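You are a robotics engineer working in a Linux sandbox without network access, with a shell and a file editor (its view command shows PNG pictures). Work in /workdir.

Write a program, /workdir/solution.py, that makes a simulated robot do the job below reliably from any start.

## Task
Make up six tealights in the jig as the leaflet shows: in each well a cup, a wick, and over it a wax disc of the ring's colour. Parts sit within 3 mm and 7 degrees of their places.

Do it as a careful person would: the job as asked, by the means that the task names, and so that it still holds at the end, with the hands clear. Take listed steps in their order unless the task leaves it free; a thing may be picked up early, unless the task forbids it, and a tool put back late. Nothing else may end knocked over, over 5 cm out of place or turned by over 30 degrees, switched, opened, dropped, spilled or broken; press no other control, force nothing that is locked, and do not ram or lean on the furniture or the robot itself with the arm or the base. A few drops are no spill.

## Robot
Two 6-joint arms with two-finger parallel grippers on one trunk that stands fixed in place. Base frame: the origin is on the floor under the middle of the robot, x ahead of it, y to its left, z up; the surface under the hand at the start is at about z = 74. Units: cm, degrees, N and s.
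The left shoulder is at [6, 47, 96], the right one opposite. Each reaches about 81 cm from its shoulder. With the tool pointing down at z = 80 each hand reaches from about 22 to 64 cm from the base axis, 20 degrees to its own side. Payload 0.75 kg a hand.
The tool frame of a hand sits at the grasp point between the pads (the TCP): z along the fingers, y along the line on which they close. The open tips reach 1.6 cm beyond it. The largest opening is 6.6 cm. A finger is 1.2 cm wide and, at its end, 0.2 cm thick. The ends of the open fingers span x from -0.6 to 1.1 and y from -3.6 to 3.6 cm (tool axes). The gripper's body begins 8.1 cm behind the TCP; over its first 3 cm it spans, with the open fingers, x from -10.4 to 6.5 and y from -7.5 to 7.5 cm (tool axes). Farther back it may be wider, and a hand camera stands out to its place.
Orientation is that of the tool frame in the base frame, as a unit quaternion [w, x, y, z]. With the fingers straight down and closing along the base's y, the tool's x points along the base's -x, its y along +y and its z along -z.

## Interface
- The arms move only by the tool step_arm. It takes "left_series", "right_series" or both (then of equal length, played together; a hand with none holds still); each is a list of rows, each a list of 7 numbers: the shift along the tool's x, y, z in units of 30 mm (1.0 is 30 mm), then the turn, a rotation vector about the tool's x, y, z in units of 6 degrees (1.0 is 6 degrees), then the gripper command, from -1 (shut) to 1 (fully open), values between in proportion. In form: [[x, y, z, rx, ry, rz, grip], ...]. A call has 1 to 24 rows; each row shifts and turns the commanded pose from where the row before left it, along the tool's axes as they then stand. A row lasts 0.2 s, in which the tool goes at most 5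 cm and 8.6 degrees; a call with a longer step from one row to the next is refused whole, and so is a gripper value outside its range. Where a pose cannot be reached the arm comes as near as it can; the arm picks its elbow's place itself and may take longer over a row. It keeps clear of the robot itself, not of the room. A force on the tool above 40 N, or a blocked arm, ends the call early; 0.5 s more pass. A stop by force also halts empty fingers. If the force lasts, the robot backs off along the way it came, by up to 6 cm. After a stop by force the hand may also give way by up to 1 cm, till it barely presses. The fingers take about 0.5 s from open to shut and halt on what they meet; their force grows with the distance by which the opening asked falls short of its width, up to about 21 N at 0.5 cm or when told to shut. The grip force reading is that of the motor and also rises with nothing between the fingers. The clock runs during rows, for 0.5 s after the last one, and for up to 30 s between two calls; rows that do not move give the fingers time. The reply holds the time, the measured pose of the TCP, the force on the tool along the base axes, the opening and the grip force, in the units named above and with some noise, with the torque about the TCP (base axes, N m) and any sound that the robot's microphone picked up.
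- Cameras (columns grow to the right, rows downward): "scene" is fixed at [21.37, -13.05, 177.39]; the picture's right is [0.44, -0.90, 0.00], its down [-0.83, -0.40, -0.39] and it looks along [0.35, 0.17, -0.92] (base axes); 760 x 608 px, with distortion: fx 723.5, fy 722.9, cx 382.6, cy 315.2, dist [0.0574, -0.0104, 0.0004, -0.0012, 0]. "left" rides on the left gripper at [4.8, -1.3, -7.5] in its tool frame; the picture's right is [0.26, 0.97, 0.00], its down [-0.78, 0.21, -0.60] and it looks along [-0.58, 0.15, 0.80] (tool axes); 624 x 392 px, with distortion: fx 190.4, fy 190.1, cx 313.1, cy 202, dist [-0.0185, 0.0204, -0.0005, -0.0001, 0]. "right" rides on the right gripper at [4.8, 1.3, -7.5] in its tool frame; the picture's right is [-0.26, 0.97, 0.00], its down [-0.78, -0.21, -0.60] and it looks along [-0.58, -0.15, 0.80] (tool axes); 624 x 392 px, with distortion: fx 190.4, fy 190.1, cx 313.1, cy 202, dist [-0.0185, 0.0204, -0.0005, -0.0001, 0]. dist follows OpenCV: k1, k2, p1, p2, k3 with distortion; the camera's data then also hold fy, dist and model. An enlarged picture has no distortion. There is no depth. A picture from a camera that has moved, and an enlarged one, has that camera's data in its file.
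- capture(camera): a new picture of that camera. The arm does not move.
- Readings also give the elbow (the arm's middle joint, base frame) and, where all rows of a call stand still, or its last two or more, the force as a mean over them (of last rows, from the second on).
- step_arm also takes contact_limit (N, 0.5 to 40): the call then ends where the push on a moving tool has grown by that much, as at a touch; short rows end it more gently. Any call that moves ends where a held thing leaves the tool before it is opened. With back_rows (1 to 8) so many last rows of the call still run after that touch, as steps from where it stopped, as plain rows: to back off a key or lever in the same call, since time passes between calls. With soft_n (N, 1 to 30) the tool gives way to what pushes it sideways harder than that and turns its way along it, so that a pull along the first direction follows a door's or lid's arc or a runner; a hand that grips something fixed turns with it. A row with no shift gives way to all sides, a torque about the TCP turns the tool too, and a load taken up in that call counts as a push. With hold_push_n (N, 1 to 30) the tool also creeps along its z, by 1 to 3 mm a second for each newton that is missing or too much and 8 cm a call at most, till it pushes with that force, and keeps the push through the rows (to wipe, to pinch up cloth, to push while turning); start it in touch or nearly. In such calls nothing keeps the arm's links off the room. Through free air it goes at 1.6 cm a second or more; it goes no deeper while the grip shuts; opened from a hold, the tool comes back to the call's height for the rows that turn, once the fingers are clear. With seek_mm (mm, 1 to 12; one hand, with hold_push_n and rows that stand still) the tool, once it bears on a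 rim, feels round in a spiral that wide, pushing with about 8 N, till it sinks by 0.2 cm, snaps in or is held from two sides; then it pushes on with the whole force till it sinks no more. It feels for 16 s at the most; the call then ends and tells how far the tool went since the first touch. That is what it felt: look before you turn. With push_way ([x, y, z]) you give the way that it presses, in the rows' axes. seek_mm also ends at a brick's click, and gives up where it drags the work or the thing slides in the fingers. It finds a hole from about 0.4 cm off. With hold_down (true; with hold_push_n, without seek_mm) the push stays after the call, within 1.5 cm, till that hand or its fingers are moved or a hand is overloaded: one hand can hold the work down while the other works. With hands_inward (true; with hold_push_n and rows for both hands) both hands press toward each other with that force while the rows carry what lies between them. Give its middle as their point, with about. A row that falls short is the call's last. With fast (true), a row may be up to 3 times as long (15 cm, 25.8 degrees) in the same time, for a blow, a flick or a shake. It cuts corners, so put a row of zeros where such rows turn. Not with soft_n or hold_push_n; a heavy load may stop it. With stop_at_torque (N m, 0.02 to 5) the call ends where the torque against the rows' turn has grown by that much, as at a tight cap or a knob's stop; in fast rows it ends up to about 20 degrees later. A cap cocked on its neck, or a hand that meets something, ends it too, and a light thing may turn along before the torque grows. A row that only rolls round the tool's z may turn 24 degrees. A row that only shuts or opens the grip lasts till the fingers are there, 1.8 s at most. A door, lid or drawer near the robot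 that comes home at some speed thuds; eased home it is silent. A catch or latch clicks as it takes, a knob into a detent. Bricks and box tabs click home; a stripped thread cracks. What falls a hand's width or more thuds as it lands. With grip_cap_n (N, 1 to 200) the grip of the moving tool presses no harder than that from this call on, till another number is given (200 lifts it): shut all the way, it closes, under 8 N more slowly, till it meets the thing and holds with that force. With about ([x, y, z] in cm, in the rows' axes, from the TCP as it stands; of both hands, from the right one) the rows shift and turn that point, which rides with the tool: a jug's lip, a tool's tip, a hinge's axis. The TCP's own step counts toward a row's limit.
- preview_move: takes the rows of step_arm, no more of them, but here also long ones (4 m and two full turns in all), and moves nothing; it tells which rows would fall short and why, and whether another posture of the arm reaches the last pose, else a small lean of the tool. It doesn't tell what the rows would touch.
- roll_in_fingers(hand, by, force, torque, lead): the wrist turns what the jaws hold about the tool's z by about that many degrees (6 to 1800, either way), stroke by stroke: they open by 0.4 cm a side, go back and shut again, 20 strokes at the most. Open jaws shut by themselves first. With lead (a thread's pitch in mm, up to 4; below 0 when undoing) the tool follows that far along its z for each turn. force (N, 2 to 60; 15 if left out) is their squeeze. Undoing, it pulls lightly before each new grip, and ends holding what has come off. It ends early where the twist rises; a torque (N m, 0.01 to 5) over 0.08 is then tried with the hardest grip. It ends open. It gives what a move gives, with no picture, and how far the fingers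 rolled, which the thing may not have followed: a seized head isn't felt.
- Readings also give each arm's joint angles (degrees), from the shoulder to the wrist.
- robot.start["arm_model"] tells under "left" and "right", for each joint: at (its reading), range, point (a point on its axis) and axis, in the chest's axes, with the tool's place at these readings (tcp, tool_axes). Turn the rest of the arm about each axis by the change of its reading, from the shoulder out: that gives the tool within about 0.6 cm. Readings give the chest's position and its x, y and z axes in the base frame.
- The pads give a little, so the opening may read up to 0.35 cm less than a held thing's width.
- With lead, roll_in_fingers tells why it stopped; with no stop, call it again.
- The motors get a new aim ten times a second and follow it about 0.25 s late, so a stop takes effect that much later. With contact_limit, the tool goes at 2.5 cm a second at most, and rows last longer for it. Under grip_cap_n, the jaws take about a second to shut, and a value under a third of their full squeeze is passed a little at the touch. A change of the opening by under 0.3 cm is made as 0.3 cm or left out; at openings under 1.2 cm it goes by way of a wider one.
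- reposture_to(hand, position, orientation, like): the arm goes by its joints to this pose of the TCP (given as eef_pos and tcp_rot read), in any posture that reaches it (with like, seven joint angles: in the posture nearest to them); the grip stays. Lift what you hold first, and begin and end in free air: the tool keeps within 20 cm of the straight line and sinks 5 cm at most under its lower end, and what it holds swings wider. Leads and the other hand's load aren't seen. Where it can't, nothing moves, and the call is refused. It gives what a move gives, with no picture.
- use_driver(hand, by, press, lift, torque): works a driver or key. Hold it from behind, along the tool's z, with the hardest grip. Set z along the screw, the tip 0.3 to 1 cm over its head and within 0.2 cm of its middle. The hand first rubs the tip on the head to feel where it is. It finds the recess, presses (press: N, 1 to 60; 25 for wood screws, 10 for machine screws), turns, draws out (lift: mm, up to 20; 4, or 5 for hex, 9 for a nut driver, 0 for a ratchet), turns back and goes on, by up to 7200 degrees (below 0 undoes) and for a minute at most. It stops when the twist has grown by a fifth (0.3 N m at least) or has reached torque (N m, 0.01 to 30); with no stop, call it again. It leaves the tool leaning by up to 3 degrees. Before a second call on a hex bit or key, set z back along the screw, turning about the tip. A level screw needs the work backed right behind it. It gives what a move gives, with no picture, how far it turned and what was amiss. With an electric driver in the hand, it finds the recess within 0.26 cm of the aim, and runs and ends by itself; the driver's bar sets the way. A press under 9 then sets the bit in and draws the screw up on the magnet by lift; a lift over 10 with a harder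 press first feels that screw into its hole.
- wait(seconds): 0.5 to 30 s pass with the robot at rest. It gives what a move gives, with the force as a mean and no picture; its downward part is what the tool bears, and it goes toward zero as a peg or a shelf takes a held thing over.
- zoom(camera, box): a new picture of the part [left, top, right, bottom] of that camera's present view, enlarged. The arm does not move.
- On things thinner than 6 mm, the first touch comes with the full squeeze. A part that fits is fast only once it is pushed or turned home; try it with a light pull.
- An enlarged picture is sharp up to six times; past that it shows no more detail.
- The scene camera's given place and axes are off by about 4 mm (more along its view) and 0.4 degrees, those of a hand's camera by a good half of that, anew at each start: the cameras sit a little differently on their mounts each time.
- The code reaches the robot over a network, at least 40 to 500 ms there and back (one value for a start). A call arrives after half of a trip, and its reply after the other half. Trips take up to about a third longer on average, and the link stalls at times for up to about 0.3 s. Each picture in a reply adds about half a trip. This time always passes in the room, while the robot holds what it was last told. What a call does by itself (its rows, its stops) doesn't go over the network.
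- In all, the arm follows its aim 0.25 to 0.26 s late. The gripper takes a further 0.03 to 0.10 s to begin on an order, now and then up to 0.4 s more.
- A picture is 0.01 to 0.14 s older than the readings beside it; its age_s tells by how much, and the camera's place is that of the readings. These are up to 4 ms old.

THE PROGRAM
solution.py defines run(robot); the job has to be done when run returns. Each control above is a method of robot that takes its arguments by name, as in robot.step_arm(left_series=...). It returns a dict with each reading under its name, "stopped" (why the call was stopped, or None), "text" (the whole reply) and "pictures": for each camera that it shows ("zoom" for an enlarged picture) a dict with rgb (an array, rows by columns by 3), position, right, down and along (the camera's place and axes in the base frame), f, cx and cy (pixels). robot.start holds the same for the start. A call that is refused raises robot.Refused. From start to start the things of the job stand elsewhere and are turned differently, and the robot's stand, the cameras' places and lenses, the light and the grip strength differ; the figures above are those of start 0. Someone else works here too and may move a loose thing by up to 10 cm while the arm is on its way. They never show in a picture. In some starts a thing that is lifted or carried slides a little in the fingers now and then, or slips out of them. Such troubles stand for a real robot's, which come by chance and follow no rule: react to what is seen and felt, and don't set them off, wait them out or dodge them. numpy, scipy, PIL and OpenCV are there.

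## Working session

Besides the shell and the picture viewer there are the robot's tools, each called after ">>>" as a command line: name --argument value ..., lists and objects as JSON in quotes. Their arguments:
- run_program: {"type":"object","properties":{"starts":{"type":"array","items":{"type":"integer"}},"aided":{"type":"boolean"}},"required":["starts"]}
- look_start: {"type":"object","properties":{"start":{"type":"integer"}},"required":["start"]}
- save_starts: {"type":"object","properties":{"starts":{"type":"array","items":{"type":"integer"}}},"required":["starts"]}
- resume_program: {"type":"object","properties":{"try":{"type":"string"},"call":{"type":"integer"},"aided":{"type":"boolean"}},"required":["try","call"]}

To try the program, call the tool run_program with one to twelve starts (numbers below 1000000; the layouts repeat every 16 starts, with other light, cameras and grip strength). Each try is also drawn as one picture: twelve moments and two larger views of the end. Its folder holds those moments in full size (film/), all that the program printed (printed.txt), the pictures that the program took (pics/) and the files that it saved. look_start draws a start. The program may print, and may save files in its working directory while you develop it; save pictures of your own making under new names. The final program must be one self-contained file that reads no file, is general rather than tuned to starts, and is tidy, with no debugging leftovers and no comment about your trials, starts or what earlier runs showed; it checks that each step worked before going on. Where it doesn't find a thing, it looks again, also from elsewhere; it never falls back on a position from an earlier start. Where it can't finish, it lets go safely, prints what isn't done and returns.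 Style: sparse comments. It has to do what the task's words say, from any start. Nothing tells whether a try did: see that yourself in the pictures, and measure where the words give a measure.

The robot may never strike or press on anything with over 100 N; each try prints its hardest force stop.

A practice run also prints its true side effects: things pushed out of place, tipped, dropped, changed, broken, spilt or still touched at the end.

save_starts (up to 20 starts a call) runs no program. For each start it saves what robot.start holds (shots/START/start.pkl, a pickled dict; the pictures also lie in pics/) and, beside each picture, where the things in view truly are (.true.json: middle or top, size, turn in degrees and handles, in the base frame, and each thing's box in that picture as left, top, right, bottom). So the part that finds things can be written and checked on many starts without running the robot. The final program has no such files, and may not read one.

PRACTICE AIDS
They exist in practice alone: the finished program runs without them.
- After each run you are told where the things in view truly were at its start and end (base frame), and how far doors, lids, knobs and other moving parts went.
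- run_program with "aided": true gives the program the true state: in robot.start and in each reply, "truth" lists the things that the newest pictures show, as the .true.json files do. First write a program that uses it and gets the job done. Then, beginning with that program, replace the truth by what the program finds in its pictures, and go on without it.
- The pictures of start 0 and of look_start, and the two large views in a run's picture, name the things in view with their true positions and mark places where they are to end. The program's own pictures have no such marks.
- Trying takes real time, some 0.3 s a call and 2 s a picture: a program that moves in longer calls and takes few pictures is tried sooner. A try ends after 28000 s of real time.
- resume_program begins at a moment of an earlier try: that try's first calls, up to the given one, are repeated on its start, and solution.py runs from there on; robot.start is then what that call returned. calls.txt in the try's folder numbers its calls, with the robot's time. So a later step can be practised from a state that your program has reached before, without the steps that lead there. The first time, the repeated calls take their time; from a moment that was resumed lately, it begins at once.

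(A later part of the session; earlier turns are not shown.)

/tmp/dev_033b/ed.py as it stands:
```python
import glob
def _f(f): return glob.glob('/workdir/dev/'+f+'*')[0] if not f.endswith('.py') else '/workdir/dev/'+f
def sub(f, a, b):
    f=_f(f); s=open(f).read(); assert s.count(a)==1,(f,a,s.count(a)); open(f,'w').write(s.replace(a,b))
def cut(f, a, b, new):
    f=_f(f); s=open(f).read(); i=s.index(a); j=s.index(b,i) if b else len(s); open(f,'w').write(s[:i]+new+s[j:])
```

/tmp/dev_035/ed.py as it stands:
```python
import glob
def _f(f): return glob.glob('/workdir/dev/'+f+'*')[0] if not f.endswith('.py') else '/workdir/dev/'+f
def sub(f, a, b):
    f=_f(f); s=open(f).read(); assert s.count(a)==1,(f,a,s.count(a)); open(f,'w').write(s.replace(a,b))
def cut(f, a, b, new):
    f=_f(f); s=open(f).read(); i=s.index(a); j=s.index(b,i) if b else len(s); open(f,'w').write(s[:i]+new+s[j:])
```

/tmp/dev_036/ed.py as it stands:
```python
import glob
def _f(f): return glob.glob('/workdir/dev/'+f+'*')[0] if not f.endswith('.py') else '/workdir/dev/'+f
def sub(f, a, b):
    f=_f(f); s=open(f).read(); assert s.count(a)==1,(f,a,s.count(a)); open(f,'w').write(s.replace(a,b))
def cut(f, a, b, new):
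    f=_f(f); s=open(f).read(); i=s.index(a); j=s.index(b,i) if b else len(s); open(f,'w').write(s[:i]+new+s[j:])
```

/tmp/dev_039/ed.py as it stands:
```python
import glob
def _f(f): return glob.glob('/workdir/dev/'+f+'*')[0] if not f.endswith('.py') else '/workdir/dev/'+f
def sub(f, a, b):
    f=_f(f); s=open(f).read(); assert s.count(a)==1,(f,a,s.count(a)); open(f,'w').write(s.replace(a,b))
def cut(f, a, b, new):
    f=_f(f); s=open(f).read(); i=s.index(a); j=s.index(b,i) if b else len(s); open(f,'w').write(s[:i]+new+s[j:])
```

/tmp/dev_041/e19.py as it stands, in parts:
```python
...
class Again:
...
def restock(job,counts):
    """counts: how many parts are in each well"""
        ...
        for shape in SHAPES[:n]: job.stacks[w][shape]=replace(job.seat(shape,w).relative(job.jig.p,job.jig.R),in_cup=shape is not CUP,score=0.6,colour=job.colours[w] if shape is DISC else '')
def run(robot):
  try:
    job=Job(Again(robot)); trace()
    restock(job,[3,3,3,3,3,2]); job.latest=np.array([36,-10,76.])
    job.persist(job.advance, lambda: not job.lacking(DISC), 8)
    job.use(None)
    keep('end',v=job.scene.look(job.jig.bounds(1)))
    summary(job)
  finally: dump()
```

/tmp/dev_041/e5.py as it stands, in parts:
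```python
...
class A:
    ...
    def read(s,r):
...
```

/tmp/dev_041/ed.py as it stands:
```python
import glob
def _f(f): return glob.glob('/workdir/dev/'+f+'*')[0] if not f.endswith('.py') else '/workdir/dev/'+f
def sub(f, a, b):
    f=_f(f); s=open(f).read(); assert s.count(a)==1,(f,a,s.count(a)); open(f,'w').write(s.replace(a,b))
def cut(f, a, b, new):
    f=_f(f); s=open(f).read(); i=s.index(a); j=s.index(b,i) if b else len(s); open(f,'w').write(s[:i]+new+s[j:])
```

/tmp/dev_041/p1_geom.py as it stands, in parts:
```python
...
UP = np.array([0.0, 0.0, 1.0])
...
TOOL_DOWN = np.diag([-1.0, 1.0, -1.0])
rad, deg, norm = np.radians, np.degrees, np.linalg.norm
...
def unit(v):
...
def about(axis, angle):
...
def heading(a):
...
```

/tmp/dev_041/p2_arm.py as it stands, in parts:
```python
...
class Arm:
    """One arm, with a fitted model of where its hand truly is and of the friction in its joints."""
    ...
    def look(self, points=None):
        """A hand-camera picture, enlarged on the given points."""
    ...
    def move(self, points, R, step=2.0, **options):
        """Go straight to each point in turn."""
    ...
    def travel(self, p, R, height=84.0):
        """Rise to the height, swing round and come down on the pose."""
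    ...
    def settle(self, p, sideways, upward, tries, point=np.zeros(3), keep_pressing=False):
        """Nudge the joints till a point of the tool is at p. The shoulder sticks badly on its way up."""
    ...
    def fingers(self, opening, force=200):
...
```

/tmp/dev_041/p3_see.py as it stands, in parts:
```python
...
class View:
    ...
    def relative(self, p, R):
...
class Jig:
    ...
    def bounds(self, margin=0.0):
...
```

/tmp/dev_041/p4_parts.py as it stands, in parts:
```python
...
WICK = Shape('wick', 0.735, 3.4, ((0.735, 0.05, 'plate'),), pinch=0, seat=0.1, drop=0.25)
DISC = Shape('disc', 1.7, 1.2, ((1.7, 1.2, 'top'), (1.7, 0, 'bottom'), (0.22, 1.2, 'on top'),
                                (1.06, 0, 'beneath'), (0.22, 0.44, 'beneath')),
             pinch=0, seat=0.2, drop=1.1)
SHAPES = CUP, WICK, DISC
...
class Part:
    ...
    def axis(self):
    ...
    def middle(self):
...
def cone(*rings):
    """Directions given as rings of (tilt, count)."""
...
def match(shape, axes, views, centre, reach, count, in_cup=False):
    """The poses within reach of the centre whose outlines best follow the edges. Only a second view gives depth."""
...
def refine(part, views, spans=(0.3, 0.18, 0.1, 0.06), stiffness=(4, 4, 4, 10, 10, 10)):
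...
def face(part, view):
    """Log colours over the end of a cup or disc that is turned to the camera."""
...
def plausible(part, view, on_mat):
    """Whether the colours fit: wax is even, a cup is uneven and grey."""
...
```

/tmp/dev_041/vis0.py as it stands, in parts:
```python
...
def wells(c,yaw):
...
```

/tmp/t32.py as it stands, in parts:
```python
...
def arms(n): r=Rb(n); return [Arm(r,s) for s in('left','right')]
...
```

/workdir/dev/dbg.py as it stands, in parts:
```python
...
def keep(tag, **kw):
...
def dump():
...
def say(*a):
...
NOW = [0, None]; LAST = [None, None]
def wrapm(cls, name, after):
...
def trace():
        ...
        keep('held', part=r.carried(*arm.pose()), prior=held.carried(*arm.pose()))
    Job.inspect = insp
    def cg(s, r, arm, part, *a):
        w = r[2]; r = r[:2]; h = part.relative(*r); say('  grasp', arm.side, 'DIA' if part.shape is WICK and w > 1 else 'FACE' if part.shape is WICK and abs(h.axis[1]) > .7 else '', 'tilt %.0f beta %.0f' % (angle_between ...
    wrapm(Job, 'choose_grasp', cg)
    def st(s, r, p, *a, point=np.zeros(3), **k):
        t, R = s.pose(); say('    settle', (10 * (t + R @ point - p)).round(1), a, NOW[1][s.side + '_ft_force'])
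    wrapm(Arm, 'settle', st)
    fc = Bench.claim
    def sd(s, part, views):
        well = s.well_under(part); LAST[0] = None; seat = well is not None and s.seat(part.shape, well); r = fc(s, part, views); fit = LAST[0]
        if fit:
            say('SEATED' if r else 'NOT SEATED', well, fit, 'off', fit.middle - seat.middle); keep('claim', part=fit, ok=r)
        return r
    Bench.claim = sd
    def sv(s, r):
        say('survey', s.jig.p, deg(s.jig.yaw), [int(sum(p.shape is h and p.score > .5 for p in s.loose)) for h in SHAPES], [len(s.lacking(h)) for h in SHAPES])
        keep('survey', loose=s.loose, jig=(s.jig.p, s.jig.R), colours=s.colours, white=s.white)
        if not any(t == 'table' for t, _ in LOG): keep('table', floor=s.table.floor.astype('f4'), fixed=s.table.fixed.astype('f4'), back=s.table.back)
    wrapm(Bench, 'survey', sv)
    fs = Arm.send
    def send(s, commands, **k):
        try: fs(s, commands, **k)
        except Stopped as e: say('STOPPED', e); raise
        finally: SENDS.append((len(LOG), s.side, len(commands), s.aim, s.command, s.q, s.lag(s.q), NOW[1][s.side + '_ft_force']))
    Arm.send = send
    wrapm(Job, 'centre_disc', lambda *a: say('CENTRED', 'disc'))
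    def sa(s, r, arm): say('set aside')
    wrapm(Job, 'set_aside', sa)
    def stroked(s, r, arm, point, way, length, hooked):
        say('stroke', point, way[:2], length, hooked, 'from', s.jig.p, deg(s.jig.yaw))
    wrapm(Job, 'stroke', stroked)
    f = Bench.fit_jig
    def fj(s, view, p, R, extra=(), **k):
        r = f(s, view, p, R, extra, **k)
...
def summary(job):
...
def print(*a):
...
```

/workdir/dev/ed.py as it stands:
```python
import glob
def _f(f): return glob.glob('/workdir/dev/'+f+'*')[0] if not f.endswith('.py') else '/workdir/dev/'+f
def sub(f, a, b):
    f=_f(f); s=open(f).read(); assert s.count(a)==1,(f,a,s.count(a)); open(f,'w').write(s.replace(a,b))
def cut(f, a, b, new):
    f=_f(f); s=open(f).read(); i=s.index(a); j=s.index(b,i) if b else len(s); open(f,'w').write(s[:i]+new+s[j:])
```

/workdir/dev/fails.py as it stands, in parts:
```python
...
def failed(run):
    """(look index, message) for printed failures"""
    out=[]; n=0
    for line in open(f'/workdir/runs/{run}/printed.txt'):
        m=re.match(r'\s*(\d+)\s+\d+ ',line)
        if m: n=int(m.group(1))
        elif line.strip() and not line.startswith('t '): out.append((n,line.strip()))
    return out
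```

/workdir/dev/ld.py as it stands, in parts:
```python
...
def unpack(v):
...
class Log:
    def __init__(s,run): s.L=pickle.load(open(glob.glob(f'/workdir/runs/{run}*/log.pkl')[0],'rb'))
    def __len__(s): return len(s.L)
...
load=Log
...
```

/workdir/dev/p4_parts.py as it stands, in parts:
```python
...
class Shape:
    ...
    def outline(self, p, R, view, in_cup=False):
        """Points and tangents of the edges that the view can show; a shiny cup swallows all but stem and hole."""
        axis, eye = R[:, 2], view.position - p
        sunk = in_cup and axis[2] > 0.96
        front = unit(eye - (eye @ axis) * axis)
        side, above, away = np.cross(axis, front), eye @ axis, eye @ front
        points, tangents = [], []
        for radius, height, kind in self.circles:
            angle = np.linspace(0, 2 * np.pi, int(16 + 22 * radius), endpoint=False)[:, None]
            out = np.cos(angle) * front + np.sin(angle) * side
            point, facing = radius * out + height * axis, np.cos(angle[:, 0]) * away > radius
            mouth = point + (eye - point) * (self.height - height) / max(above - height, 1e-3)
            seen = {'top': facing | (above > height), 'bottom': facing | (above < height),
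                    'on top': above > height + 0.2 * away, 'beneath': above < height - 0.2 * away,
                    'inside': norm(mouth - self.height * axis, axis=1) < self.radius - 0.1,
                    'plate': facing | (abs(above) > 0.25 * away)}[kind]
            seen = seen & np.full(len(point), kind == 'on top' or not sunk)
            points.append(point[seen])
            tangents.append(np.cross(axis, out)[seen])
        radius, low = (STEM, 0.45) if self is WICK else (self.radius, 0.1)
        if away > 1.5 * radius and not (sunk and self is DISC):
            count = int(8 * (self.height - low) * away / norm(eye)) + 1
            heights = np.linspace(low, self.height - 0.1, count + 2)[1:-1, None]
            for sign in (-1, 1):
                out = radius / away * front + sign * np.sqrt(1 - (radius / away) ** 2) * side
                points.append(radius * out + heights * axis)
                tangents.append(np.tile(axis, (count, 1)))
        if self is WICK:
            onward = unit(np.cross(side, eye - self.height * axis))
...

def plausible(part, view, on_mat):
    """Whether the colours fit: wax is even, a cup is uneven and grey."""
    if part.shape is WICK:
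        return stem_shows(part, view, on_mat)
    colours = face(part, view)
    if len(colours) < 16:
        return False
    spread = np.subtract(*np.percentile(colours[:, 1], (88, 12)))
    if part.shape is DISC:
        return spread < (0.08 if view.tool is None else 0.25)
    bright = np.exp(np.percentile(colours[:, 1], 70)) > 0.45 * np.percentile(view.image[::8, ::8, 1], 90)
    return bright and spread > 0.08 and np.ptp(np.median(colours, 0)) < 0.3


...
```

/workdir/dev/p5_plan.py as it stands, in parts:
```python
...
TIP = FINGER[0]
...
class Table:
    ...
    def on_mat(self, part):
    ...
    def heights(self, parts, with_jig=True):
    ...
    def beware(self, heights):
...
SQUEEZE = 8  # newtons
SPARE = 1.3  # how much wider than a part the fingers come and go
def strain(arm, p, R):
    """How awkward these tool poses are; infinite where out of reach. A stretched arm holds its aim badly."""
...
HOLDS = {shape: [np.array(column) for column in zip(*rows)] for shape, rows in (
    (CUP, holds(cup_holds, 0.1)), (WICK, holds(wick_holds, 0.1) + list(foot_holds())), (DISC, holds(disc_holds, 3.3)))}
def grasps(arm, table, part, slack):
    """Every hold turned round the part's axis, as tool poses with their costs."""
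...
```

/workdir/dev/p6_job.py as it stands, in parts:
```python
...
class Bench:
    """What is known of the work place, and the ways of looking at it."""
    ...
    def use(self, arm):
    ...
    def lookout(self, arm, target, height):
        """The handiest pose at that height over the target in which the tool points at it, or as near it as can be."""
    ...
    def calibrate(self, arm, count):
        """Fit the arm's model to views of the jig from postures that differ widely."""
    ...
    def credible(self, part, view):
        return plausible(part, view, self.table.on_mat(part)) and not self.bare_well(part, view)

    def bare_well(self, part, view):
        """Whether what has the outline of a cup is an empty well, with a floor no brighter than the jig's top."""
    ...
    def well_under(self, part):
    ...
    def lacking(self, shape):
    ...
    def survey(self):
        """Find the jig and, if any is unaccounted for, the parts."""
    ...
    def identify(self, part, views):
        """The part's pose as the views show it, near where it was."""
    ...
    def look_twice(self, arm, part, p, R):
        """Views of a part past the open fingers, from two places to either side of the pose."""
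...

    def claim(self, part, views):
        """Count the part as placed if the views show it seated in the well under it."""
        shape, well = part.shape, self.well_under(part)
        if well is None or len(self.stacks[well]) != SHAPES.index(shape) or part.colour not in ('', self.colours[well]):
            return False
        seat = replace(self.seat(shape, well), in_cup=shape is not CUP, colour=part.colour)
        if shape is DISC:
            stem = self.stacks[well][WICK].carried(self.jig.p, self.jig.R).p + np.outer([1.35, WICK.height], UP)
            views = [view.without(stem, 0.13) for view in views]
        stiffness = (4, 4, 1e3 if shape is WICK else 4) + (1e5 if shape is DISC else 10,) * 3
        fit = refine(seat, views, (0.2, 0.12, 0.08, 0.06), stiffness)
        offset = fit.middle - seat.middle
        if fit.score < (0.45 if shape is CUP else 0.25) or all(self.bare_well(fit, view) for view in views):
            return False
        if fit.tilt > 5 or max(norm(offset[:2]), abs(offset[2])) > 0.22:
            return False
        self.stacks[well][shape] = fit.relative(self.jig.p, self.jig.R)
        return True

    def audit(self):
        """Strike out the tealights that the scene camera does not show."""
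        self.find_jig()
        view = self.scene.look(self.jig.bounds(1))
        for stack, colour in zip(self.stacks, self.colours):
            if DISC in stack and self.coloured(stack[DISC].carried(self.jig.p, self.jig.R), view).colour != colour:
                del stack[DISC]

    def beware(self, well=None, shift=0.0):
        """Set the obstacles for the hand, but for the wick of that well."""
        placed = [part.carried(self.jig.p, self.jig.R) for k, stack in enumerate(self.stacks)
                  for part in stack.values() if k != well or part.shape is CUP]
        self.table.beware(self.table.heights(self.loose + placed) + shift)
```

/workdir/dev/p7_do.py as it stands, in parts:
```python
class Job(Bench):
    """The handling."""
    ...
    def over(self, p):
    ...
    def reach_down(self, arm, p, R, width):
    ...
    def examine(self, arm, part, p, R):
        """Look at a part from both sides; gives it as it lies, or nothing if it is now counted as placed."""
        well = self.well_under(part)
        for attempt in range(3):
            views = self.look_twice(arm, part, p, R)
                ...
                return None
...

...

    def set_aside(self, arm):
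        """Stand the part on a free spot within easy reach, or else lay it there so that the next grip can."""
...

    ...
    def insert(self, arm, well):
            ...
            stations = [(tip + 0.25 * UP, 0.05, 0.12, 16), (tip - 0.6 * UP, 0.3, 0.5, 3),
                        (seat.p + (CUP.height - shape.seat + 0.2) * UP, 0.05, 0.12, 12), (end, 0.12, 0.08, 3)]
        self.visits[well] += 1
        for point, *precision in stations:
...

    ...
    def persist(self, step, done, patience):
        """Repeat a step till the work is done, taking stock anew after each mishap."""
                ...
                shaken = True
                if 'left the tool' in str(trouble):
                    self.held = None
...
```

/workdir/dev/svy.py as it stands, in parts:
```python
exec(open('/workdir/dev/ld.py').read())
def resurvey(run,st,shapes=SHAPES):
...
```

```bash
cd /workdir; cat > /tmp/w6.py <<'E'
exec(open('/workdir/dev/ld.py').read())
import re,os
res=pickle.load(open('/tmp/res.pkl','rb')); C=pickle.load(open('/tmp/claims.pkl','rb'))
def vw(d):
    v=unpack(d['v']); v.tool=d['tool']; return v
def spread(part,v):
    c=face(part,v); return np.subtract(*np.percentile(c[:,1],(88,12))) if len(c)>15 else 9
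S=[]
for r,c in zip(res,C):
    views=[vw(d) for d in c[5]]; hung=r[6]>r[4]
    part=Part(DISC,c[3]+(r[8] if hung else r[5]),np.eye(3))
    s=[spread(part,v) for v in views]; S.append((min(s),r[4]))
    if min(s)>0.2: print(r[0],r[1],hung,np.round(s,2))
S=np.array(S); print('disc spread',np.percentile(S[:,0],(50,90,97,100)))
E=[]
for r in sorted(glob.glob('/workdir/runs/044_*')+glob.glob('/workdir/runs/041_*')):
    L=Log.__new__(Log); L.L=pickle.load(open(r+'/log.pkl','rb')); n=0
    for line in open(r+'/printed.txt'):
        m=re.match(r'\s*(\d+)\s+\d+ SEATED (\d) <wick.*off \[(.*)\]',line)
        if not m or n==6: continue
        n+=1; i=int(m[1]); w=L[i]['part']; views=[vw(L.L[k][1]) for k in (i-2,i-1)]
        sp=w.p-np.array(m[3].split(),float)+0.1*UP; seat=Part(DISC,sp,np.eye(3)); spans=(0.2,0.15,0.1,0.06)
        ups=[refine(replace(seat,p=sp+d),views,spans,(4,4,4,1e5,1e5,10)) for d in ([0,0,-0.05],[.12,0,-.05],[-.12,0,-.05],[0,.12,-.05],[0,-.12,-.05])]
        up=max(ups,key=lambda f:f.score)
        E.append((up.score,up.p[2]-sp[2],min(spread(up,v) for v in views)))
E=np.array(E); print(len(E),np.percentile(E,(0,3,10,50,90,97,100),axis=0))
print(E[(E[:,0]>0.45)&(abs(E[:,1])<0.22)&(E[:,2]<0.45)])
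E
python3 /tmp/w6.py
```

```text
039_start16 413 False [0.21 0.46]
039_start26 327 False [0.21 0.41]
039_start26 343 False [0.23 0.36]
039_start28 303 False [0.25 0.32]
039_start28 331 False [0.21 0.26]
039_start28 356 False [0.24 0.24]
039_start29 260 False [0.4  0.44]
039_start29 292 False [0.21 0.28]
039_start29 308 False [0.23 0.25]
039_start30 289 False [0.36 0.27]
039_start30 346 False [0.24 0.44]
039_start31 241 False [0.22 0.39]
039_start31 276 False [0.27 0.37]
039_start31 292 False [0.28 0.55]
039_start31 317 False [0.3  0.29]
039_start31 333 False [0.47 0.31]
040_start32 360 False [0.24 0.34]
040_start33 289 False [0.34 0.25]
040_start34 306 False [0.21 0.26]
040_start36 308 False [0.22 0.28]
040_start36 324 False [0.27 0.25]
040_start36 356 False [0.26 0.32]
040_start38 290 False [0.34 0.21]
040_start38 306 False [0.22 0.27]
040_start38 341 False [0.26 0.25]
040_start39 272 False [0.26 0.24]
040_start39 288 False [0.37 0.3 ]
040_start39 320 False [0.29 0.47]
040_start40 273 False [0.28 0.35]
040_start40 337 False [0.23 0.26]
040_start41 490 False [0.38 0.25]
040_start43 337 False [0.24 0.29]
040_start43 385 False [0.24 0.21]
040_start43 417 False [0.25 0.6 ]
040_start44 240 False [0.29 0.25]
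040_start44 322 False [0.23 0.44]
040_start51 307 False [0.22 0.33]
040_start51 323 False [0.2 0.3]
040_start51 339 False [0.38 0.35]
040_start51 355 False [0.22 0.35]
040_start51 374 False [0.21 0.22]
040_start53 283 False [0.29 0.27]
040_start53 299 False [0.3  0.42]
040_start53 324 False [0.33 0.24]
040_start53 340 False [0.2  0.33]
040_start53 356 False [0.66 0.21]
041_start45 231 False [0.27 0.3 ]
041_start45 263 False [0.29 0.24]
041_start45 279 False [0.24 0.25]
041_start45 295 False [0.21 0.31]
041_start45 320 False [0.22 0.35]
041_start46 238 False [0.3  0.23]
041_start46 242 False [0.21 0.42]
041_start46 274 False [0.38 0.25]
041_start46 306 False [0.25 0.34]
041_start47 307 False [0.27 0.34]
041_start47 323 False [0.21 0.6 ]
041_start47 370 False [0.47 0.27]
041_start54 265 False [0.24 0.29]
041_start54 269 False [0.24 0.3 ]
041_start54 273 False [0.23 0.23]
041_start57 369 False [0.3  0.33]
041_start58 235 False [0.31 0.34]
041_start58 283 False [0.32 0.23]
041_start58 315 False [0.26 0.3 ]
041_start60 310 False [0.38 0.39]
041_start60 326 False [0.24 0.33]
041_start60 342 False [0.29 0.2 ]
041_start60 370 False [0.25 0.4 ]
041_start67 307 False [0.21 0.28]
041_start67 374 False [0.32 0.28]
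041_start69 336 False [0.31 0.25]
044_start48 321 False [0.23 0.31]
044_start49 240 False [0.26 0.27]
044_start50 259 False [0.23 0.21]
044_start50 327 True [0.7  0.23]
044_start50 331 True [0.71 0.22]
044_start55 302 False [0.21 0.33]
044_start55 318 False [0.32 0.39]
044_start56 245 False [0.3  0.27]
044_start59 302 False [0.22 0.34]
044_start59 334 False [0.26 0.24]
044_start61 248 False [0.23 0.39]
044_start61 280 False [0.25 0.38]
044_start61 296 False [0.27 0.22]
044_start61 312 False [0.26 0.26]
044_start62 233 False [0.29 0.28]
044_start62 265 False [0.4  0.31]
044_start63 310 False [0.24 0.41]
044_start63 354 True [0.26 0.28]
044_start63 358 False [0.23 0.26]
044_start63 374 False [0.46 0.24]
044_start68 352 False [0.34 0.27]
044_start68 377 False [0.3 0.2]
044_start68 412 True [0.36 0.25]
044_start73 310 False [0.24 0.21]
044_start73 390 False [0.31 0.36]
044_start73 414 False [0.22 0.28]
044_start83 342 False [0.43 0.24]
044_start83 358 False [0.23 0.22]
044_start83 374 False [0.32 0.31]
disc spread [0.17 0.26 0.31 0.4 ]
131 [[ 0.35 -0.1   0.35]
 [ 0.38  0.03  0.48]
 [ 0.4   0.09  0.58]
 [ 0.46  0.21  0.79]
 [ 0.51  0.4   0.99]
 [ 0.53  0.43  1.01]
 [ 0.54  0.46  1.11]]
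[]
```

```bash
cd /workdir; cp -r dev /tmp/dev_044; python3 - <<'E'
exec(open('/workdir/dev/ed.py').read())
cut('p6_job','    def claim(self, part, views):','    def audit(self)','''    def in_seat(self, seat, views):
        """The best fit of a part in this seat or, for a disc, cocked in the cup over it."""
        spans = (0.2, 0.14, 0.09, 0.06)
        if seat.shape is not DISC:
            stiffness = (4, 4, 1e3 if seat.shape is WICK else 4, 10, 10, 10)
            return refine(replace(seat, in_cup=seat.shape is WICK), views, spans, stiffness)
        level = [refine(replace(seat, p=seat.p - 0.05 * UP + shift), views, spans, (4, 4, 4, 1e5, 1e5, 10))
                 for shift in np.vstack([0 * UP, 0.12 * cone((90, 4))])]
        cocked = [refine(guess, views, spans)
                  for guess in match(DISC, cone((0, 1), (10, 8), (22, 12)), views, seat.middle + 0.6 * UP, 1, 4)]
        return max(level + [fit for fit in cocked if fit.middle[2] > seat.middle[2] + 0.25], key=lambda fit: fit.score)

    def next_well(self, part):
        """The well under the part, if such a part is the next to go into it."""
        well = self.well_under(part)
        due = well is not None and len(self.stacks[well]) == SHAPES.index(part.shape)
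        return well if due and part.colour in ('', self.colours[well]) else None

    def claim(self, part, views):
        """Count the part as placed if the views show it seated in the well under it."""
        shape, well = part.shape, self.next_well(part)
        if well is None:
            return False
        seat = self.seat(shape, well)
        fit = replace(self.in_seat(seat, views), colour=part.colour)
        offset = fit.middle - seat.middle
        if fit.score < (0.25 if shape is WICK else 0.45) or all(self.bare_well(fit, view) for view in views):
            return False
        if shape is DISC and not any(self.credible(fit, view) for view in views):
            return False
        if fit.tilt > 5 or abs(offset[2]) > 0.22 or norm(offset[:2]) > (0.35 if shape is DISC else 0.22):
            return False
        self.stacks[well][shape] = fit.relative(self.jig.p, self.jig.R)
        return True

''')
sub('p6_job',"return plausible(part, view, self.table.on_mat(part)) and not self.bare_well(part, view)","""in_well = self.well_under(part) is not None
        return plausible(part, view, self.table.on_mat(part), in_well) and not self.bare_well(part, view)""")
sub('p4_parts','def plausible(part, view, on_mat):\n    """Whether the colours fit: wax is even, a cup is uneven and grey."""','def plausible(part, view, on_mat, in_well):\n    """Whether the colours fit: wax is even but for the shade in a well, a cup is uneven and grey."""')
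sub('p4_parts','return spread < (0.08 if view.tool is None else 0.25)','return spread < (0.08 if view.tool is None else 0.25) + 0.2 * in_well')
cut('p7_do','        well = self.well_under(part)\n        for attempt in range(3):','    def set_aside','''        well = self.next_well(part)
        for attempt in range(4):
            views = self.look_twice(arm, part, p, R)
            if self.claim(part, views):
                return None
            if attempt == 3 or part.shape is not DISC or well is None:
                break
            seat = self.seat(DISC, well)
            disc = self.in_seat(seat, views)
            offset = disc.middle - seat.middle
            if disc.score < 0.5 or norm(offset[:2]) > 0.6 or not 0.2 < offset[2] < 1:
                break
            self.press_home(arm, seat, disc.axis)
        return self.identify(part, views)

    def press_home(self, arm, seat, axis):
        """Push down a disc that is cocked in its cup, with one fingertip on its high side and one on its low side."""
        yaws = np.arctan2(axis[1], axis[0]) + rad([60, 90, 120, -60, -90, -120])
        R = (about(2, yaws)[:, None] @ about(1, rad(np.arange(-30, 31, 6))) @ TOOL_DOWN).reshape(-1, 3, 3)
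        tips = TIP @ np.swapaxes(R, 1, 2)
        p = seat.p + (DISC.height - tips[..., 2].min(1))[:, None] * UP - tips.mean(1) * [1, 1, 0]
        cost = strain(arm, p, R) + 10 * abs(R[..., 0] @ unit(axis * [1, 1, 0])) ** 2 + 4 * abs(R[:, 2, 0])
        p, R, arm.opening = p[cost.argmin()], R[cost.argmin()], 2.3
        arm.travel(self.over(p), R, self.HOVER)
        arm.move(p + 1.4 * UP, R, 1.2)
        arm.settle(p + 1.4 * UP, 0.08, 0.2, 6)
        arm.move(p, R, 0.3, learn=False)
        arm.move([p + 1.4 * UP, self.over(p)], R, 1.2, learn=False)

''')
sub('p7_do',"if 'left the tool' in str(trouble):","if 'left the tool' in str(trouble) and self.busy.width < 0.5:")
sub('dbg',"wrapm(Job, 'centre_disc', lambda *a: say('CENTRED', 'disc'))","wrapm(Job, 'press_home', lambda s, r, arm, seat, axis: say('CENTRED', 'pressed', [x[-1] for x in SENDS[-3:]]))")
sub('dbg',"    fc = Bench.claim\n","    fc = Bench.claim\n    wrapm(Bench, 'in_seat', lambda s, r, *a: LAST.__setitem__(0, r))\n")
E
grep -n "in_cup" dev/p?_*.py | cut -c1-170; awk '$2>1795 && $2<1812' runs/044_start68/calls.txt; awk '$2>1368 && $2<1380' runs/044_start50/calls.txt;  awk '$2>1100 && $2<1112' runs/044_start63/calls.txt; grep "SEATED . <.disc" runs/044_start68/printed.txt runs/044_start50/printed.txt runs/044_start63/printed.txt | grep -v NOT | cut -c1-90
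```

```text
dev/p4_parts.py:16:    def outline(self, p, R, view, in_cup=False):
dev/p4_parts.py:19:        sunk = in_cup and axis[2] > 0.96
dev/p4_parts.py:73:    in_cup: bool = False
dev/p4_parts.py:88:        return self.shape.outline(p, R, view, self.in_cup)
dev/p4_parts.py:126:def likeness(shape, axes, view, centre, reach, in_cup):
dev/p4_parts.py:137:        points, tangents, _ = shape.outline(foot, upright(axis), whole, in_cup)
dev/p4_parts.py:148:def match(shape, axes, views, centre, reach, count, in_cup=False):
dev/p4_parts.py:150:    (patch, scores), *others = [likeness(shape, axes, view, centre, reach + 2.6, in_cup) for view in views]
dev/p4_parts.py:162:        found.append(Part(shape, foot, upright(axes[k]), scores[best], in_cup=in_cup))
dev/p6_job.py:202:        in_cup = well is not None and CUP in self.stacks[well] and shape is WICK
dev/p6_job.py:203:        fits = [refine(replace(part, in_cup=in_cup), views, spans)]
dev/p6_job.py:205:            guesses = match(shape, axes, views, part.middle, 2.5, count, in_cup)
dev/p6_job.py:207:                guesses += [self.table.rest(match(shape, axes, [view], part.middle, 2.5, 1, in_cup)[0], view.position)
dev/p6_job.py:254:            return refine(replace(seat, in_cup=seat.shape is WICK), views, spans, stiffness)
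dev/p7_do.py:104:        self.held = centred(replace(part, in_cup=False).relative(*arm.pose()))
1036 1795.6 s step_arm
1037 1796.6 s step_arm
1038 1797.7 s step_arm
1039 1799.4 s step_arm
1040 1800.6 s step_arm
1041 1802.9 s step_arm
1042 1804.6 s step_arm
1043 1804.8 s zoom
1044 1806.7 s step_arm
1045 1806.9 s zoom
1046 1809.8 s step_arm
771 1368.1 s step_arm
772 1369.5 s step_arm
773 1371.9 s step_arm
774 1373.6 s step_arm
775 1373.9 s zoom
776 1376.3 s step_arm
777 1376.5 s zoom
606 1100.3 s step_arm
607 1101.7 s step_arm
608 1104.1 s step_arm
609 1106.1 s step_arm
610 1106.3 s zoom
611 1108.3 s step_arm
612 1108.6 s zoom
613 1111.4 s step_arm
runs/044_start68/printed.txt: 299  1329 SEATED 0 <cdisc [28.58 -3.59 75.7 ] t0@164 s0.61> 
runs/044_start68/printed.txt: 336  1493 SEATED 2 <rdisc [35.16 -2.78 75.55] t0@-88 s0.32> 
runs/044_start68/printed.txt: 352  1553 SEATED 5 <cdisc [41.02  4.39 75.75] t0@-37 s0.61> 
runs/044_start68/printed.txt: 377  1652 SEATED 4 <gdisc [41.62 -2.08 75.79] t0@180 s0.42> 
runs/044_start68/printed.txt: 449  1914 SEATED 3 <gdisc [34.39  3.73 75.68] t0@178 s0.53> 
runs/044_start50/printed.txt: 259  1115 SEATED 2 <rdisc [30.88  0.17 75.73] t0@-145 s0.59>
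runs/044_start50/printed.txt: 275  1168 SEATED 5 <cdisc [36.58 -7.19 75.76] t0@-148 s0.57>
runs/044_start50/printed.txt: 291  1230 SEATED 4 <gdisc [30.05 -6.34 75.66] t0@-177 s0.55>
runs/044_start50/printed.txt: 307  1293 SEATED 3 <gdisc [37.41 -0.61 75.7 ] t0@174 s0.63> 
runs/044_start50/printed.txt: 348  1516 SEATED 0 <cdisc [31.7   6.82 75.7 ] t0@-108 s0.60>
runs/044_start50/printed.txt: 385  1694 SEATED 1 <rdisc [38.23  5.93 75.69] t0@117 s0.42> 
runs/044_start63/printed.txt: 275  1285 SEATED 1 <rdisc [26.93  2.27 75.72] t0@-85 s0.42> 
runs/044_start63/printed.txt: 291  1351 SEATED 0 <cdisc [29.14 -4.03 75.66] t0@112 s0.62> 
runs/044_start63/printed.txt: 310  1416 SEATED 2 <rdisc [35.22 -1.97 75.65] t0@-104 s0.61>
runs/044_start63/printed.txt: 326  1483 SEATED 3 <gdisc [33.19  4.28 75.76] t0@-15 s0.56> 
runs/044_start63/printed.txt: 358  1651 SEATED 5 <cdisc [39.54  6.41 75.78] t0@55 s0.44> o
runs/044_start63/printed.txt: 374  1716 SEATED 4 <gdisc [41.59  0.18 75.75] t0@-153 s0.44>
```

```bash
cd /workdir; python3 - <<'E'
exec(open('/workdir/dev/ed.py').read())
sub('p4_parts',"a shiny cup swallows all but stem and hole.","a shiny cup swallows the foot of a wick.")
sub('p4_parts',"seen = seen & np.full(len(point), kind == 'on top' or not sunk)","seen = seen & np.full(len(point), not sunk)")
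sub('p4_parts',"if away > 1.5 * radius and not (sunk and self is DISC):","if away > 1.5 * radius:")
sub('p7_do',"R[cost.argmin()], 2.3","R[cost.argmin()], 2.0")
s=open('/workdir/dev/e19.py').read()
s=s[:s.index('def run(robot)')]+'''def run(robot):
  try:
    job=Job(Again(robot)); trace()
    restock(job,[2]*6)
    arm=job.arms[1]; job.calibrate(arm,10)
    for w in range(6):
        job.beware()
        part=replace(job.seat(DISC,w),colour=job.colours[w])
        try:
            r=job.examine(arm,part,*job.lookout(arm,part.middle,6)); print('well',w,job.jig.wells[w],r)
        except job.troubles as e: print('well',w,job.jig.wells[w],e)
    job.use(None)
    keep('end',v=job.scene.look(job.jig.bounds(1)))
  finally: dump()
'''
open('/workdir/dev/e21.py','w').write(s)
E
./build.sh e21
```

```text
(no output)
```

>>> resume_program --try "044_start68" --call 1045

```text
start 68: the program ran to its end; ended at 2135 s after 170 calls; force stops 0; side effects: none; picture: runs/045_start68/film.png
truly, at the start (base frame, cm): tealight jig middle [46.2, -2.8, 75.1], turned -2.0 degrees; tealight cup middle [48.0, 40.9, 75.4], turned 144.0 degrees; wick middle [68.6, 37.9, 75.7], turned 162.0 degrees; cream wax disc middle [54.7, -23.2, 75.5], turned -88.0 degrees; tealight cup middle [47.3, 29.0, 75.6], turned 90.0 degrees; wick middle [62.8, 16.6, 75.7], turned 167.0 degrees; red wax disc middle [46.2, -17.4, 75.5], turned -167.0 degrees; tealight cup middle [47.3, 22.0, 75.6], turned 90.0 degrees; wick middle [59.3, 34.1, 76.6], turned 164.0 degrees; green wax disc middle [58.7, -30.1, 75.5], turned 114.0 degrees; tealight cup middle [64.2, 34.3, 75.6], turned 73.0 degrees; wick middle [62.5, -25.5, 76.6], turned -175.0 degrees; red wax disc middle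 [67.3, -32.3, 75.5], turned -131.0 degrees; tealight cup middle [60.0, 28.1, 75.6], turned -16.0 degrees; wick middle [48.8, -29.6, 76.6], turned -155.0 degrees; green wax disc middle [52.6, -14.8, 75.5], turned 112.0 degrees
truly, at the end (base frame, cm): tealight jig middle [34.9, 0.1, 75.1], turned 6.0 degrees; tealight cup middle [27.9, 2.7, 76.3], turned 31.0 degrees; wick middle [34.5, 3.4, 77.4], turned 97.0 degrees; cream wax disc middle [41.1, 4.0, 76.3], turned -59.0 degrees; tealight cup middle [34.5, 3.4, 76.3], turned 59.0 degrees; wick middle [41.0, 4.1, 77.4], turned 144.0 degrees; red wax disc middle [35.3, -3.1, 76.9], turned -126.0 degrees; tealight cup middle [41.1, 4.1, 76.3], turned 63.0 degrees; wick middle [28.0, 2.7, 77.4], turned 105.0 degrees; green wax disc middle [41.7, -2.4, 76.3], turned 134.0 degrees; tealight cup middle [41.7, -2.5, 76.3], turned 28.0 degrees; wick middle [35.2, -3.3, 77.4], turned -158.0 degrees; red wax disc middle [27.9, 2.7, 76.9], turned -37.0 degrees; tealight cup middle [28.6, -3.9, 76.3], turned -75.0 degrees; wick middle [28.7, -4.0, 77.4], turned -109.0 degrees; green wax disc middle [32.5, -16.3, 74.6], turned 122.0 degrees
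27.51  2.74 76.43] t15@24 s0.70> off [0.03 0.03 0.66]
  45  1980     settle [-0.1 -0.5 -0.4] (0.08, 0.2, 6) [-1.0, -4.5, -1.7]
  45  1985 CENTRED pressed [[-1.0, -4.5, -1.7], [-2.6, -5.8, 11.1], [-1.2, -2.1, -5.1]]
  47  1991 NOT SEATED 1 <disc [27.44  2.78 76.43] t13@16 s0.68> off [-0.06  0.04  0.66]
  48  1991   ident <rdisc [27.46  2.79 76.41] t13@15 s0.69> hover 0.49
well 1 [27.62  2.78 76.2 ] <rdisc [27.46  2.79 76.41] t13@15 s0.69>
  51  1998 NOT SEATED 2 <disc [35.05 -3.03 76.37] t19@-126 s0.67> off [ 0.03 -0.13  0.59]
  52  2006     settle [ 0.1 -0.7  0.1] (0.08, 0.2, 6) [-4.9, -7.7, -1.7]
  52  2011 CENTRED pressed [[-4.9, -7.7, -1.7], [-2.4, -5.0, 13.6], [-0.6, -0.8, -4.2]]
  54  2020 NOT SEATED 2 <disc [35.07 -2.88 76.35] t19@-119 s0.68> off [0.07 0.01 0.57]
  55  2027     settle [-0.2  0.2 -0.3] (0.08, 0.2, 6) [2.3, 3.0, 3.5]
  55  2031 CENTRED pressed [[2.3, 3.0, 3.5], [-2.4, -2.0, 15.9], [0.3, -0.3, -6.8]]
  57  2040 NOT SEATED 2 <disc [35.06 -2.91 76.32] t19@-122 s0.68> off [ 0.05 -0.02  0.54]
  58  2048     settle [-0.  -0.6 -0.2] (0.08, 0.2, 6) [0.6, 1.4, 3.3]
  58  2052 CENTRED pressed [[0.6, 1.4, 3.3], [-1.6, -1.9, 16.3], [-0.7, -1.7, -4.9]]
  60  2061 NOT SEATED 2 <disc [35.07 -2.91 76.33] t19@-122 s0.69> off [ 0.06 -0.02  0.55]
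  61  2061   ident <rdisc [35.04 -3.08 76.31] t12@-135 s0.71> hover 0.41
well 2 [34.91 -3.06 76.2 ] <rdisc [35.04 -3.08 76.31] t12@-135 s0.71>
  64  2066 NOT SEATED 3 <disc [34.    3.59 76.52] t23@-29 s0.56> off [ 0.03 -0.02  0.72]
  65  2071     settle [0.  0.3 0.9] (0.08, 0.2, 6) [-5.7, -9.6, -1.9]
  65  2076 CENTRED pressed [[-5.7, -9.6, -1.9], [-0.8, -1.4, 2.6], [-0.2, -1.3, -5.8]]
  67  2080 NOT SEATED 3 <disc [33.97  3.66 76.58] t23@-56 s0.55> off [-0.08 -0.03  0.79]
  68  2089     settle [ 0.  -0.1 -1.4] (0.08, 0.2, 6) [-7.7, -12.7, 1.6]
  68  2094 CENTRED pressed [[-7.7, -12.7, 1.6], [3.4, 4.0, 3.1], [-0.1, 0.3, -4.7]]
  70  2100 NOT SEATED 3 <disc [33.97  3.65 76.54] t22@-58 s0.54> off [-0.09 -0.04  0.74]
  71  2106     settle [0.2 0.3 0.5] (0.08, 0.2, 6) [1.8, 4.6, 3.5]
  71  2111 CENTRED pressed [[1.8, 4.6, 3.5], [2.1, 4.2, 2.6], [1.1, 1.7, -5.8]]
  73  2117 NOT SEATED 3 <disc [34.02  3.7  76.52] t23@-62 s0.53> off [-0.06 -0.01  0.73]
well 3 [34.18  3.5  76.2 ] no disc there
  76  2124 SEATED 4 <disc [41.42 -2.24 75.64] t0@72 s0.72> off [-0.05  0.09 -0.11]
well 4 [41.47 -2.34 76.2 ] None
  79  2128 SEATED 5 <disc [40.81  4.21 75.66] t0@40 s0.74> off [ 0.07 -0.02 -0.09]
well 5 [40.74  4.22 76.2 ] None
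```

```bash
cd /workdir; python3 - <<'E'
exec(open('/workdir/dev/ed.py').read())
cut('p7_do','            seat = self.seat(DISC, well)\n            disc = self.in_seat','    def set_aside','''            seat = self.seat(DISC, well)
            disc = self.in_seat(seat, views)
            offset = disc.middle - seat.middle
            hangs = disc.score > 0.5 and norm(offset[:2]) < 0.6 and 0.2 < offset[2] < 1.6
            if not hangs or not any(self.credible(disc, view) for view in views):
                break
            self.unhook(arm, well, disc)
        return self.identify(part, views)

    def unhook(self, arm, well, disc):
        """Level a disc that hangs on the rim of its cup by lifting the wick, and draw it off toward its low side."""
        way = unit(disc.axis * [1, 1, 0])
        self.beware(well, others=[disc])
        wick = self.seat(WICK, well)
        p, R, cost = grasps(arm, self.table, replace(wick, p=wick.p + 0.8 * UP), 0.2)
        cost += HOLDS[WICK][2] - 2 * abs(R[..., 1] @ way)
        best = np.unravel_index(cost.argmin(), cost.shape)
        if cost[best] > 15:
            return
        p, R = p[best], R[best]
        self.reach_down(arm, p, R, 0.3)
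        arm.fingers(0, SQUEEZE)
        try:
            arm.move(p + 1.3 * UP, R, 0.5, learn=False)
            arm.settle(p + 1.3 * UP, 0.2, 0.15, 2)
            arm.move(p + np.outer([1.3, 0.7, 0.5], UP) + np.outer([0.35, 0.3, 0], way), R, 0.3, learn=False)
            arm.move(p + 0.15 * UP, R, 0.3, learn=False)
        finally:
            arm.fingers(0.3 + SPARE)
        arm.move([p + 1.5 * UP, self.over(p)], R, 1.2)

''')
sub('p6_job','def beware(self, well=None, shift=0.0):','def beware(self, well=None, shift=0.0, others=()):')
sub('p6_job','self.table.heights(self.loose + placed) + shift','self.table.heights([*self.loose, *placed, *others]) + shift')
sub('dbg',"wrapm(Job, 'press_home', lambda s, r, arm, seat, axis: say('CENTRED', 'pressed', [x[-1] for x in SENDS[-3:]]))","wrapm(Job, 'unhook', lambda s, r, arm, *a: say('CENTRED', 'unhooked', [x[-1] for x in SENDS[-4:-1]]))")
s=open('/workdir/dev/e21.py').read()
s=s.replace("    for w in range(6):\n        job.beware()","    print(' '*1900)\n    for w in (3,1,2):\n        job.beware()")
open('/workdir/dev/e21.py','w').write(s)
E
./build.sh e21
```

```text
(no output)
```

>>> resume_program --try "044_start68" --call 1045

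```text
start 68: the program ran to its end; ended at 2018 s after 111 calls; force stops 0; side effects: none; picture: runs/046_start68/film.png
truly, at the start (base frame, cm): tealight jig middle [46.2, -2.8, 75.1], turned -2.0 degrees; tealight cup middle [48.0, 40.9, 75.4], turned 144.0 degrees; wick middle [68.6, 37.9, 75.7], turned 162.0 degrees; cream wax disc middle [54.7, -23.2, 75.5], turned -88.0 degrees; tealight cup middle [47.3, 29.0, 75.6], turned 90.0 degrees; wick middle [62.8, 16.6, 75.7], turned 167.0 degrees; red wax disc middle [46.2, -17.4, 75.5], turned -167.0 degrees; tealight cup middle [47.3, 22.0, 75.6], turned 90.0 degrees; wick middle [59.3, 34.1, 76.6], turned 164.0 degrees; green wax disc middle [58.7, -30.1, 75.5], turned 114.0 degrees; tealight cup middle [64.2, 34.3, 75.6], turned 73.0 degrees; wick middle [62.5, -25.5, 76.6], turned -175.0 degrees; red wax disc middle [67.3, -32.3, 75.5], turned -131.0 degrees; tealight cup middle [60.0, 28.1, 75.6], turned -16.0 degrees; wick middle [48.8, -29.6, 76.6], turned -155.0 degrees; green wax disc middle [52.6, -14.8, 75.5], turned 112.0 degrees
truly, at the end (base frame, cm): tealight jig middle [34.9, 0.1, 75.1], turned 6.0 degrees; tealight cup middle [27.9, 2.6, 76.3], turned 29.0 degrees; wick middle [34.5, 3.4, 77.4], turned 97.0 degrees; cream wax disc middle [41.1, 4.0, 76.3], turned -59.0 degrees; tealight cup middle [34.5, 3.4, 76.3], turned 59.0 degrees; wick middle [41.0, 4.1, 77.4], turned 144.0 degrees; red wax disc middle [35.3, -3.2, 76.3], turned -121.0 degrees; tealight cup middle [41.1, 4.1, 76.3], turned 63.0 degrees; wick middle [28.0, 2.5, 77.4], turned 108.0 degrees; green wax disc middle [41.7, -2.4, 76.3], turned 134.0 degrees; tealight cup middle [41.7,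 -2.5, 76.3], turned 28.0 degrees; wick middle [35.3, -3.2, 77.4], turned -158.0 degrees; red wax disc middle [27.9, 2.5, 76.3], turned -39.0 degrees; tealight cup middle [28.6, -3.9, 76.3], turned -75.0 degrees; wick middle [28.7, -4.0, 77.4], turned -109.0 degrees; green wax disc middle [32.5, -16.3, 74.6], turned 122.0 degrees
                                                                                                                                                                                                                                                                                                                                                                                                                                                                                                                                                                                                                                                                                                                                                                                                                                                                                                                                                                                                                                                                                                                                                                                                                                                                                                                                                                                                                                                                                                                                                                       
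  36  1936 NOT SEATED 3 <disc [34.03  3.7  76.55] t23@-31 s0.52> off [0.   0.02 0.75]
well 3 [34.23  3.55 76.2 ] no disc there
  39  1941 NOT SEATED 1 <disc [27.54  2.74 76.47] t16@34 s0.69> off [0.01 0.01 0.69]
  40  1955     settle [-0.2  0.7  0.9] (0.1, 0.06, 6) [-4.1, -6.3, -1.1]
  40  1960     settle [0.1 0.3 1.4] (0.2, 0.15, 2) [-4.3, -7.8, -2.3]
  40  1968 CENTRED unhooked [[8.6, 16.0, -3.1], [0.8, 3.6, 3.7], [2.9, 3.9, 3.3]]
  42  1974 SEATED 1 <disc [27.63  2.7  75.65] t0@53 s0.80> off [-0.04 -0.13 -0.1 ]
well 1 [27.67  2.83 76.2 ] None
  45  1979 NOT SEATED 2 <disc [35.1  -2.96 76.31] t19@-126 s0.67> off [ 0.03 -0.11  0.53]
  46  1993     settle [-0.2 -0.3 -0.5] (0.1, 0.06, 6) [-2.4, -2.2, -1.8]
  46  1996     settle [ 0.3  0.3 -0.2] (0.2, 0.15, 2) [1.9, 1.9, -5.4]
  46  2005 CENTRED unhooked [[-9.1, -11.6, 1.7], [0.6, 0.9, 4.5], [-1.3, -0.7, 3.3]]
  48  2011 SEATED 2 <disc [34.96 -3.05 75.73] t0@-143 s0.76> off [ 0.01 -0.04 -0.02]
well 2 [34.95 -3.01 76.2 ] None
```

```bash
cd /workdir; python3 - <<'E'
exec(open('/workdir/dev/ed.py').read())
sub('p7_do',"0.05, 0.12, 12), (end, 0.12, 0.08, 3)]\n        self.visits","0.05, 0.12, 12), (end, 0.3, 0.2, 2)]\n        self.visits")
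s=open('/workdir/dev/e19.py').read()
s=s[:s.index('def run(robot)')]+'''def run(robot):
  try:
    job=Job(Again(robot)); trace()
    restock(job,[2]*6); job.survey(); job.latest=job.jig.p
    rng=np.random.default_rng(int(NOW[0])); ins=Job.insert; mv,st=Arm.move,Arm.settle; OFF=[0*UP]
    def insert(s,arm,well):
        OFF[0]=0.27*heading(rng.uniform(0,7)) if s.visits[well]==0 else 0*UP
        try: ins(s,arm,well)
        finally: OFF[0]=0*UP
    def low(p): return job.held is not None and np.ndim(p)==1 and p[2]<77.4
    Job.insert=insert
    Arm.move=lambda s,p,R,*a,**k: mv(s,p+OFF[0] if job.held is not None and np.ndim(p)==1 and low(p+R@job.held.p) else p,R,*a,**k)
    Arm.settle=lambda s,p,*a,**k: st(s,p+OFF[0] if low(p) else p,*a,**k)
    job.persist(job.advance, lambda: not job.lacking(DISC), 8)
    job.use(None)
    keep('end',v=job.scene.look(job.jig.bounds(1)))
    summary(job)
  finally: dump()
'''
open('/workdir/dev/e22.py','w').write(s)
E
./build.sh e22; for r in 63 50; do grep "SEATED . <wick" runs/044_start$r/printed.txt | sed -n 6p | cut -c1-60; done; t=$(grep "SEATED . <wick" runs/044_start63/printed.txt | sed -n 6p | awk '{print $2}'); awk -v t=$t '$2>t-1.5 && $2<t+1' runs/044_start63/calls.txt;  t=$(grep "SEATED . <wick" runs/044_start50/printed.txt | sed -n 6p | awk '{print $2}'); awk -v t=$t '$2>t-1.5 && $2<t+1' runs/044_start50/calls.txt
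```

```text
 218  1000 SEATED 4 <wick [41.54  0.27 75.68] t0@-158 s0.52>
 240  1044 SEATED 3 <wick [37.48 -0.53 75.68] t1@126 s0.55> 
542 999.6 s step_arm
543 999.9 s zoom
561 1044.0 s step_arm
562 1044.2 s zoom
```

>>> resume_program --try "044_start63" --call 543

```text
start 63: the program ran to its end; ended at 1962 s after 542 calls; force stops 0; side effects: none; picture: runs/047_start63/film.png
truly, at the start (base frame, cm): tealight jig middle [48.3, 9.3, 75.1], turned 10.0 degrees; tealight cup middle [48.8, 39.9, 75.6], turned 113.0 degrees; wick middle [52.5, 47.3, 74.4], turned 3.0 degrees; cream wax disc middle [68.5, -21.0, 75.4], turned 99.0 degrees; tealight cup middle [67.3, 34.8, 75.6], turned -168.0 degrees; wick middle [59.0, 39.6, 76.6], turned 51.0 degrees; red wax disc middle [46.0, -6.8, 75.4], turned 39.0 degrees; tealight cup middle [67.4, 22.0, 75.3], turned -89.0 degrees; wick middle [49.8, 26.1, 76.6], turned -125.0 degrees; green wax disc middle [58.4, -8.0, 75.5], turned 11.0 degrees; tealight cup middle [54.5, 41.0, 75.6], turned 90.0 degrees; wick middle [66.5, -15.0, 76.6], turned 55.0 degrees; red wax disc middle [47.9, -25.2, 75.5], turned -91.0 degrees; tealight cup middle [67.3, 28.3, 75.6], turned -62.0 degrees; wick middle [52.1, -20.9, 76.6], turned 72.0 degrees; green wax disc middle [67.1, -9.5, 75.5], turned 109.0 degrees
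truly, at the end (base frame, cm): tealight jig middle [34.1, 1.4, 75.1], turned 18.0 degrees; tealight cup middle [26.7, 2.5, 76.3], turned 57.0 degrees; wick middle [26.6, 2.5, 77.4], turned 134.0 degrees; cream wax disc middle [39.4, 6.6, 76.3], turned -157.0 degrees; tealight cup middle [28.8, -3.8, 76.3], turned 115.0 degrees; wick middle [39.4, 6.6, 77.4], turned 23.0 degrees; red wax disc middle [35.0, -1.9, 76.3], turned 33.0 degrees; tealight cup middle [41.4, 0.2, 76.3], turned -94.0 degrees; wick middle [33.0, 4.6, 77.4], turned -150.0 degrees; green wax disc middle [33.0, 4.6, 76.3], turned 36.0 degrees; tealight cup middle [39.4, 6.5, 76.3], turned 46.0 degrees; wick middle [41.3, 0.2, 77.4], turned 85.0 degrees; red wax disc middle [26.7, 2.5, 76.3], turned -90.0 degrees; tealight cup middle [35.1, -1.8, 76.3], turned -84.0 degrees; wick middle [28.8, -3.7, 77.4], turned 103.0 degrees; green wax disc middle [41.4, 0.2, 76.3], turned -169.0 degrees
.7]
 201  1934     settle [-0.5  0.5  0.6] (0.3, 0.5, 3) [-7.6, -6.4, 3.1]
 201  1942     settle [-0.1  0.1  0.8] (0.05, 0.12, 12) [-5.5, -5.3, -0.3]
 201  1944     settle [0.8 0.8 1.3] (0.3, 0.2, 2) [-8.2, -7.1, 4.4]
 203  1953 SEATED 4 <disc [41.3   0.11 75.79] t0@-39 s0.61> off [ 0.02 -0.16  0.03]
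                                                                                                                                                                                                                                                                                                                                                                                                                                                                                                                                                                                                                                                                                                                                                                                                                                                                                                                                                                                                                                                                                                                                                                                                                                                                                                                                                                                                                                                                                                                                                                                                                                                                                                                                                                                                                                                                                                                                                                            
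t 1961 placed 18 events: 99 NS 0; 100 CENTRED unhooked; 102 NS 0; 103 CENTRED unhooked; 105 NS 0; 106 CENTRED unhooked; 143 NS 3; 144 CENTRED unhooked; 146 NS 3; 147 CENTRED unhooked; 149 NS 3; 150 CENTRED unhooked; 152 NS 3; 156 NS 3; 157 CENTRED unhooked; 169 SA; 184 NS 5; 185 CENTRED unhooked
```

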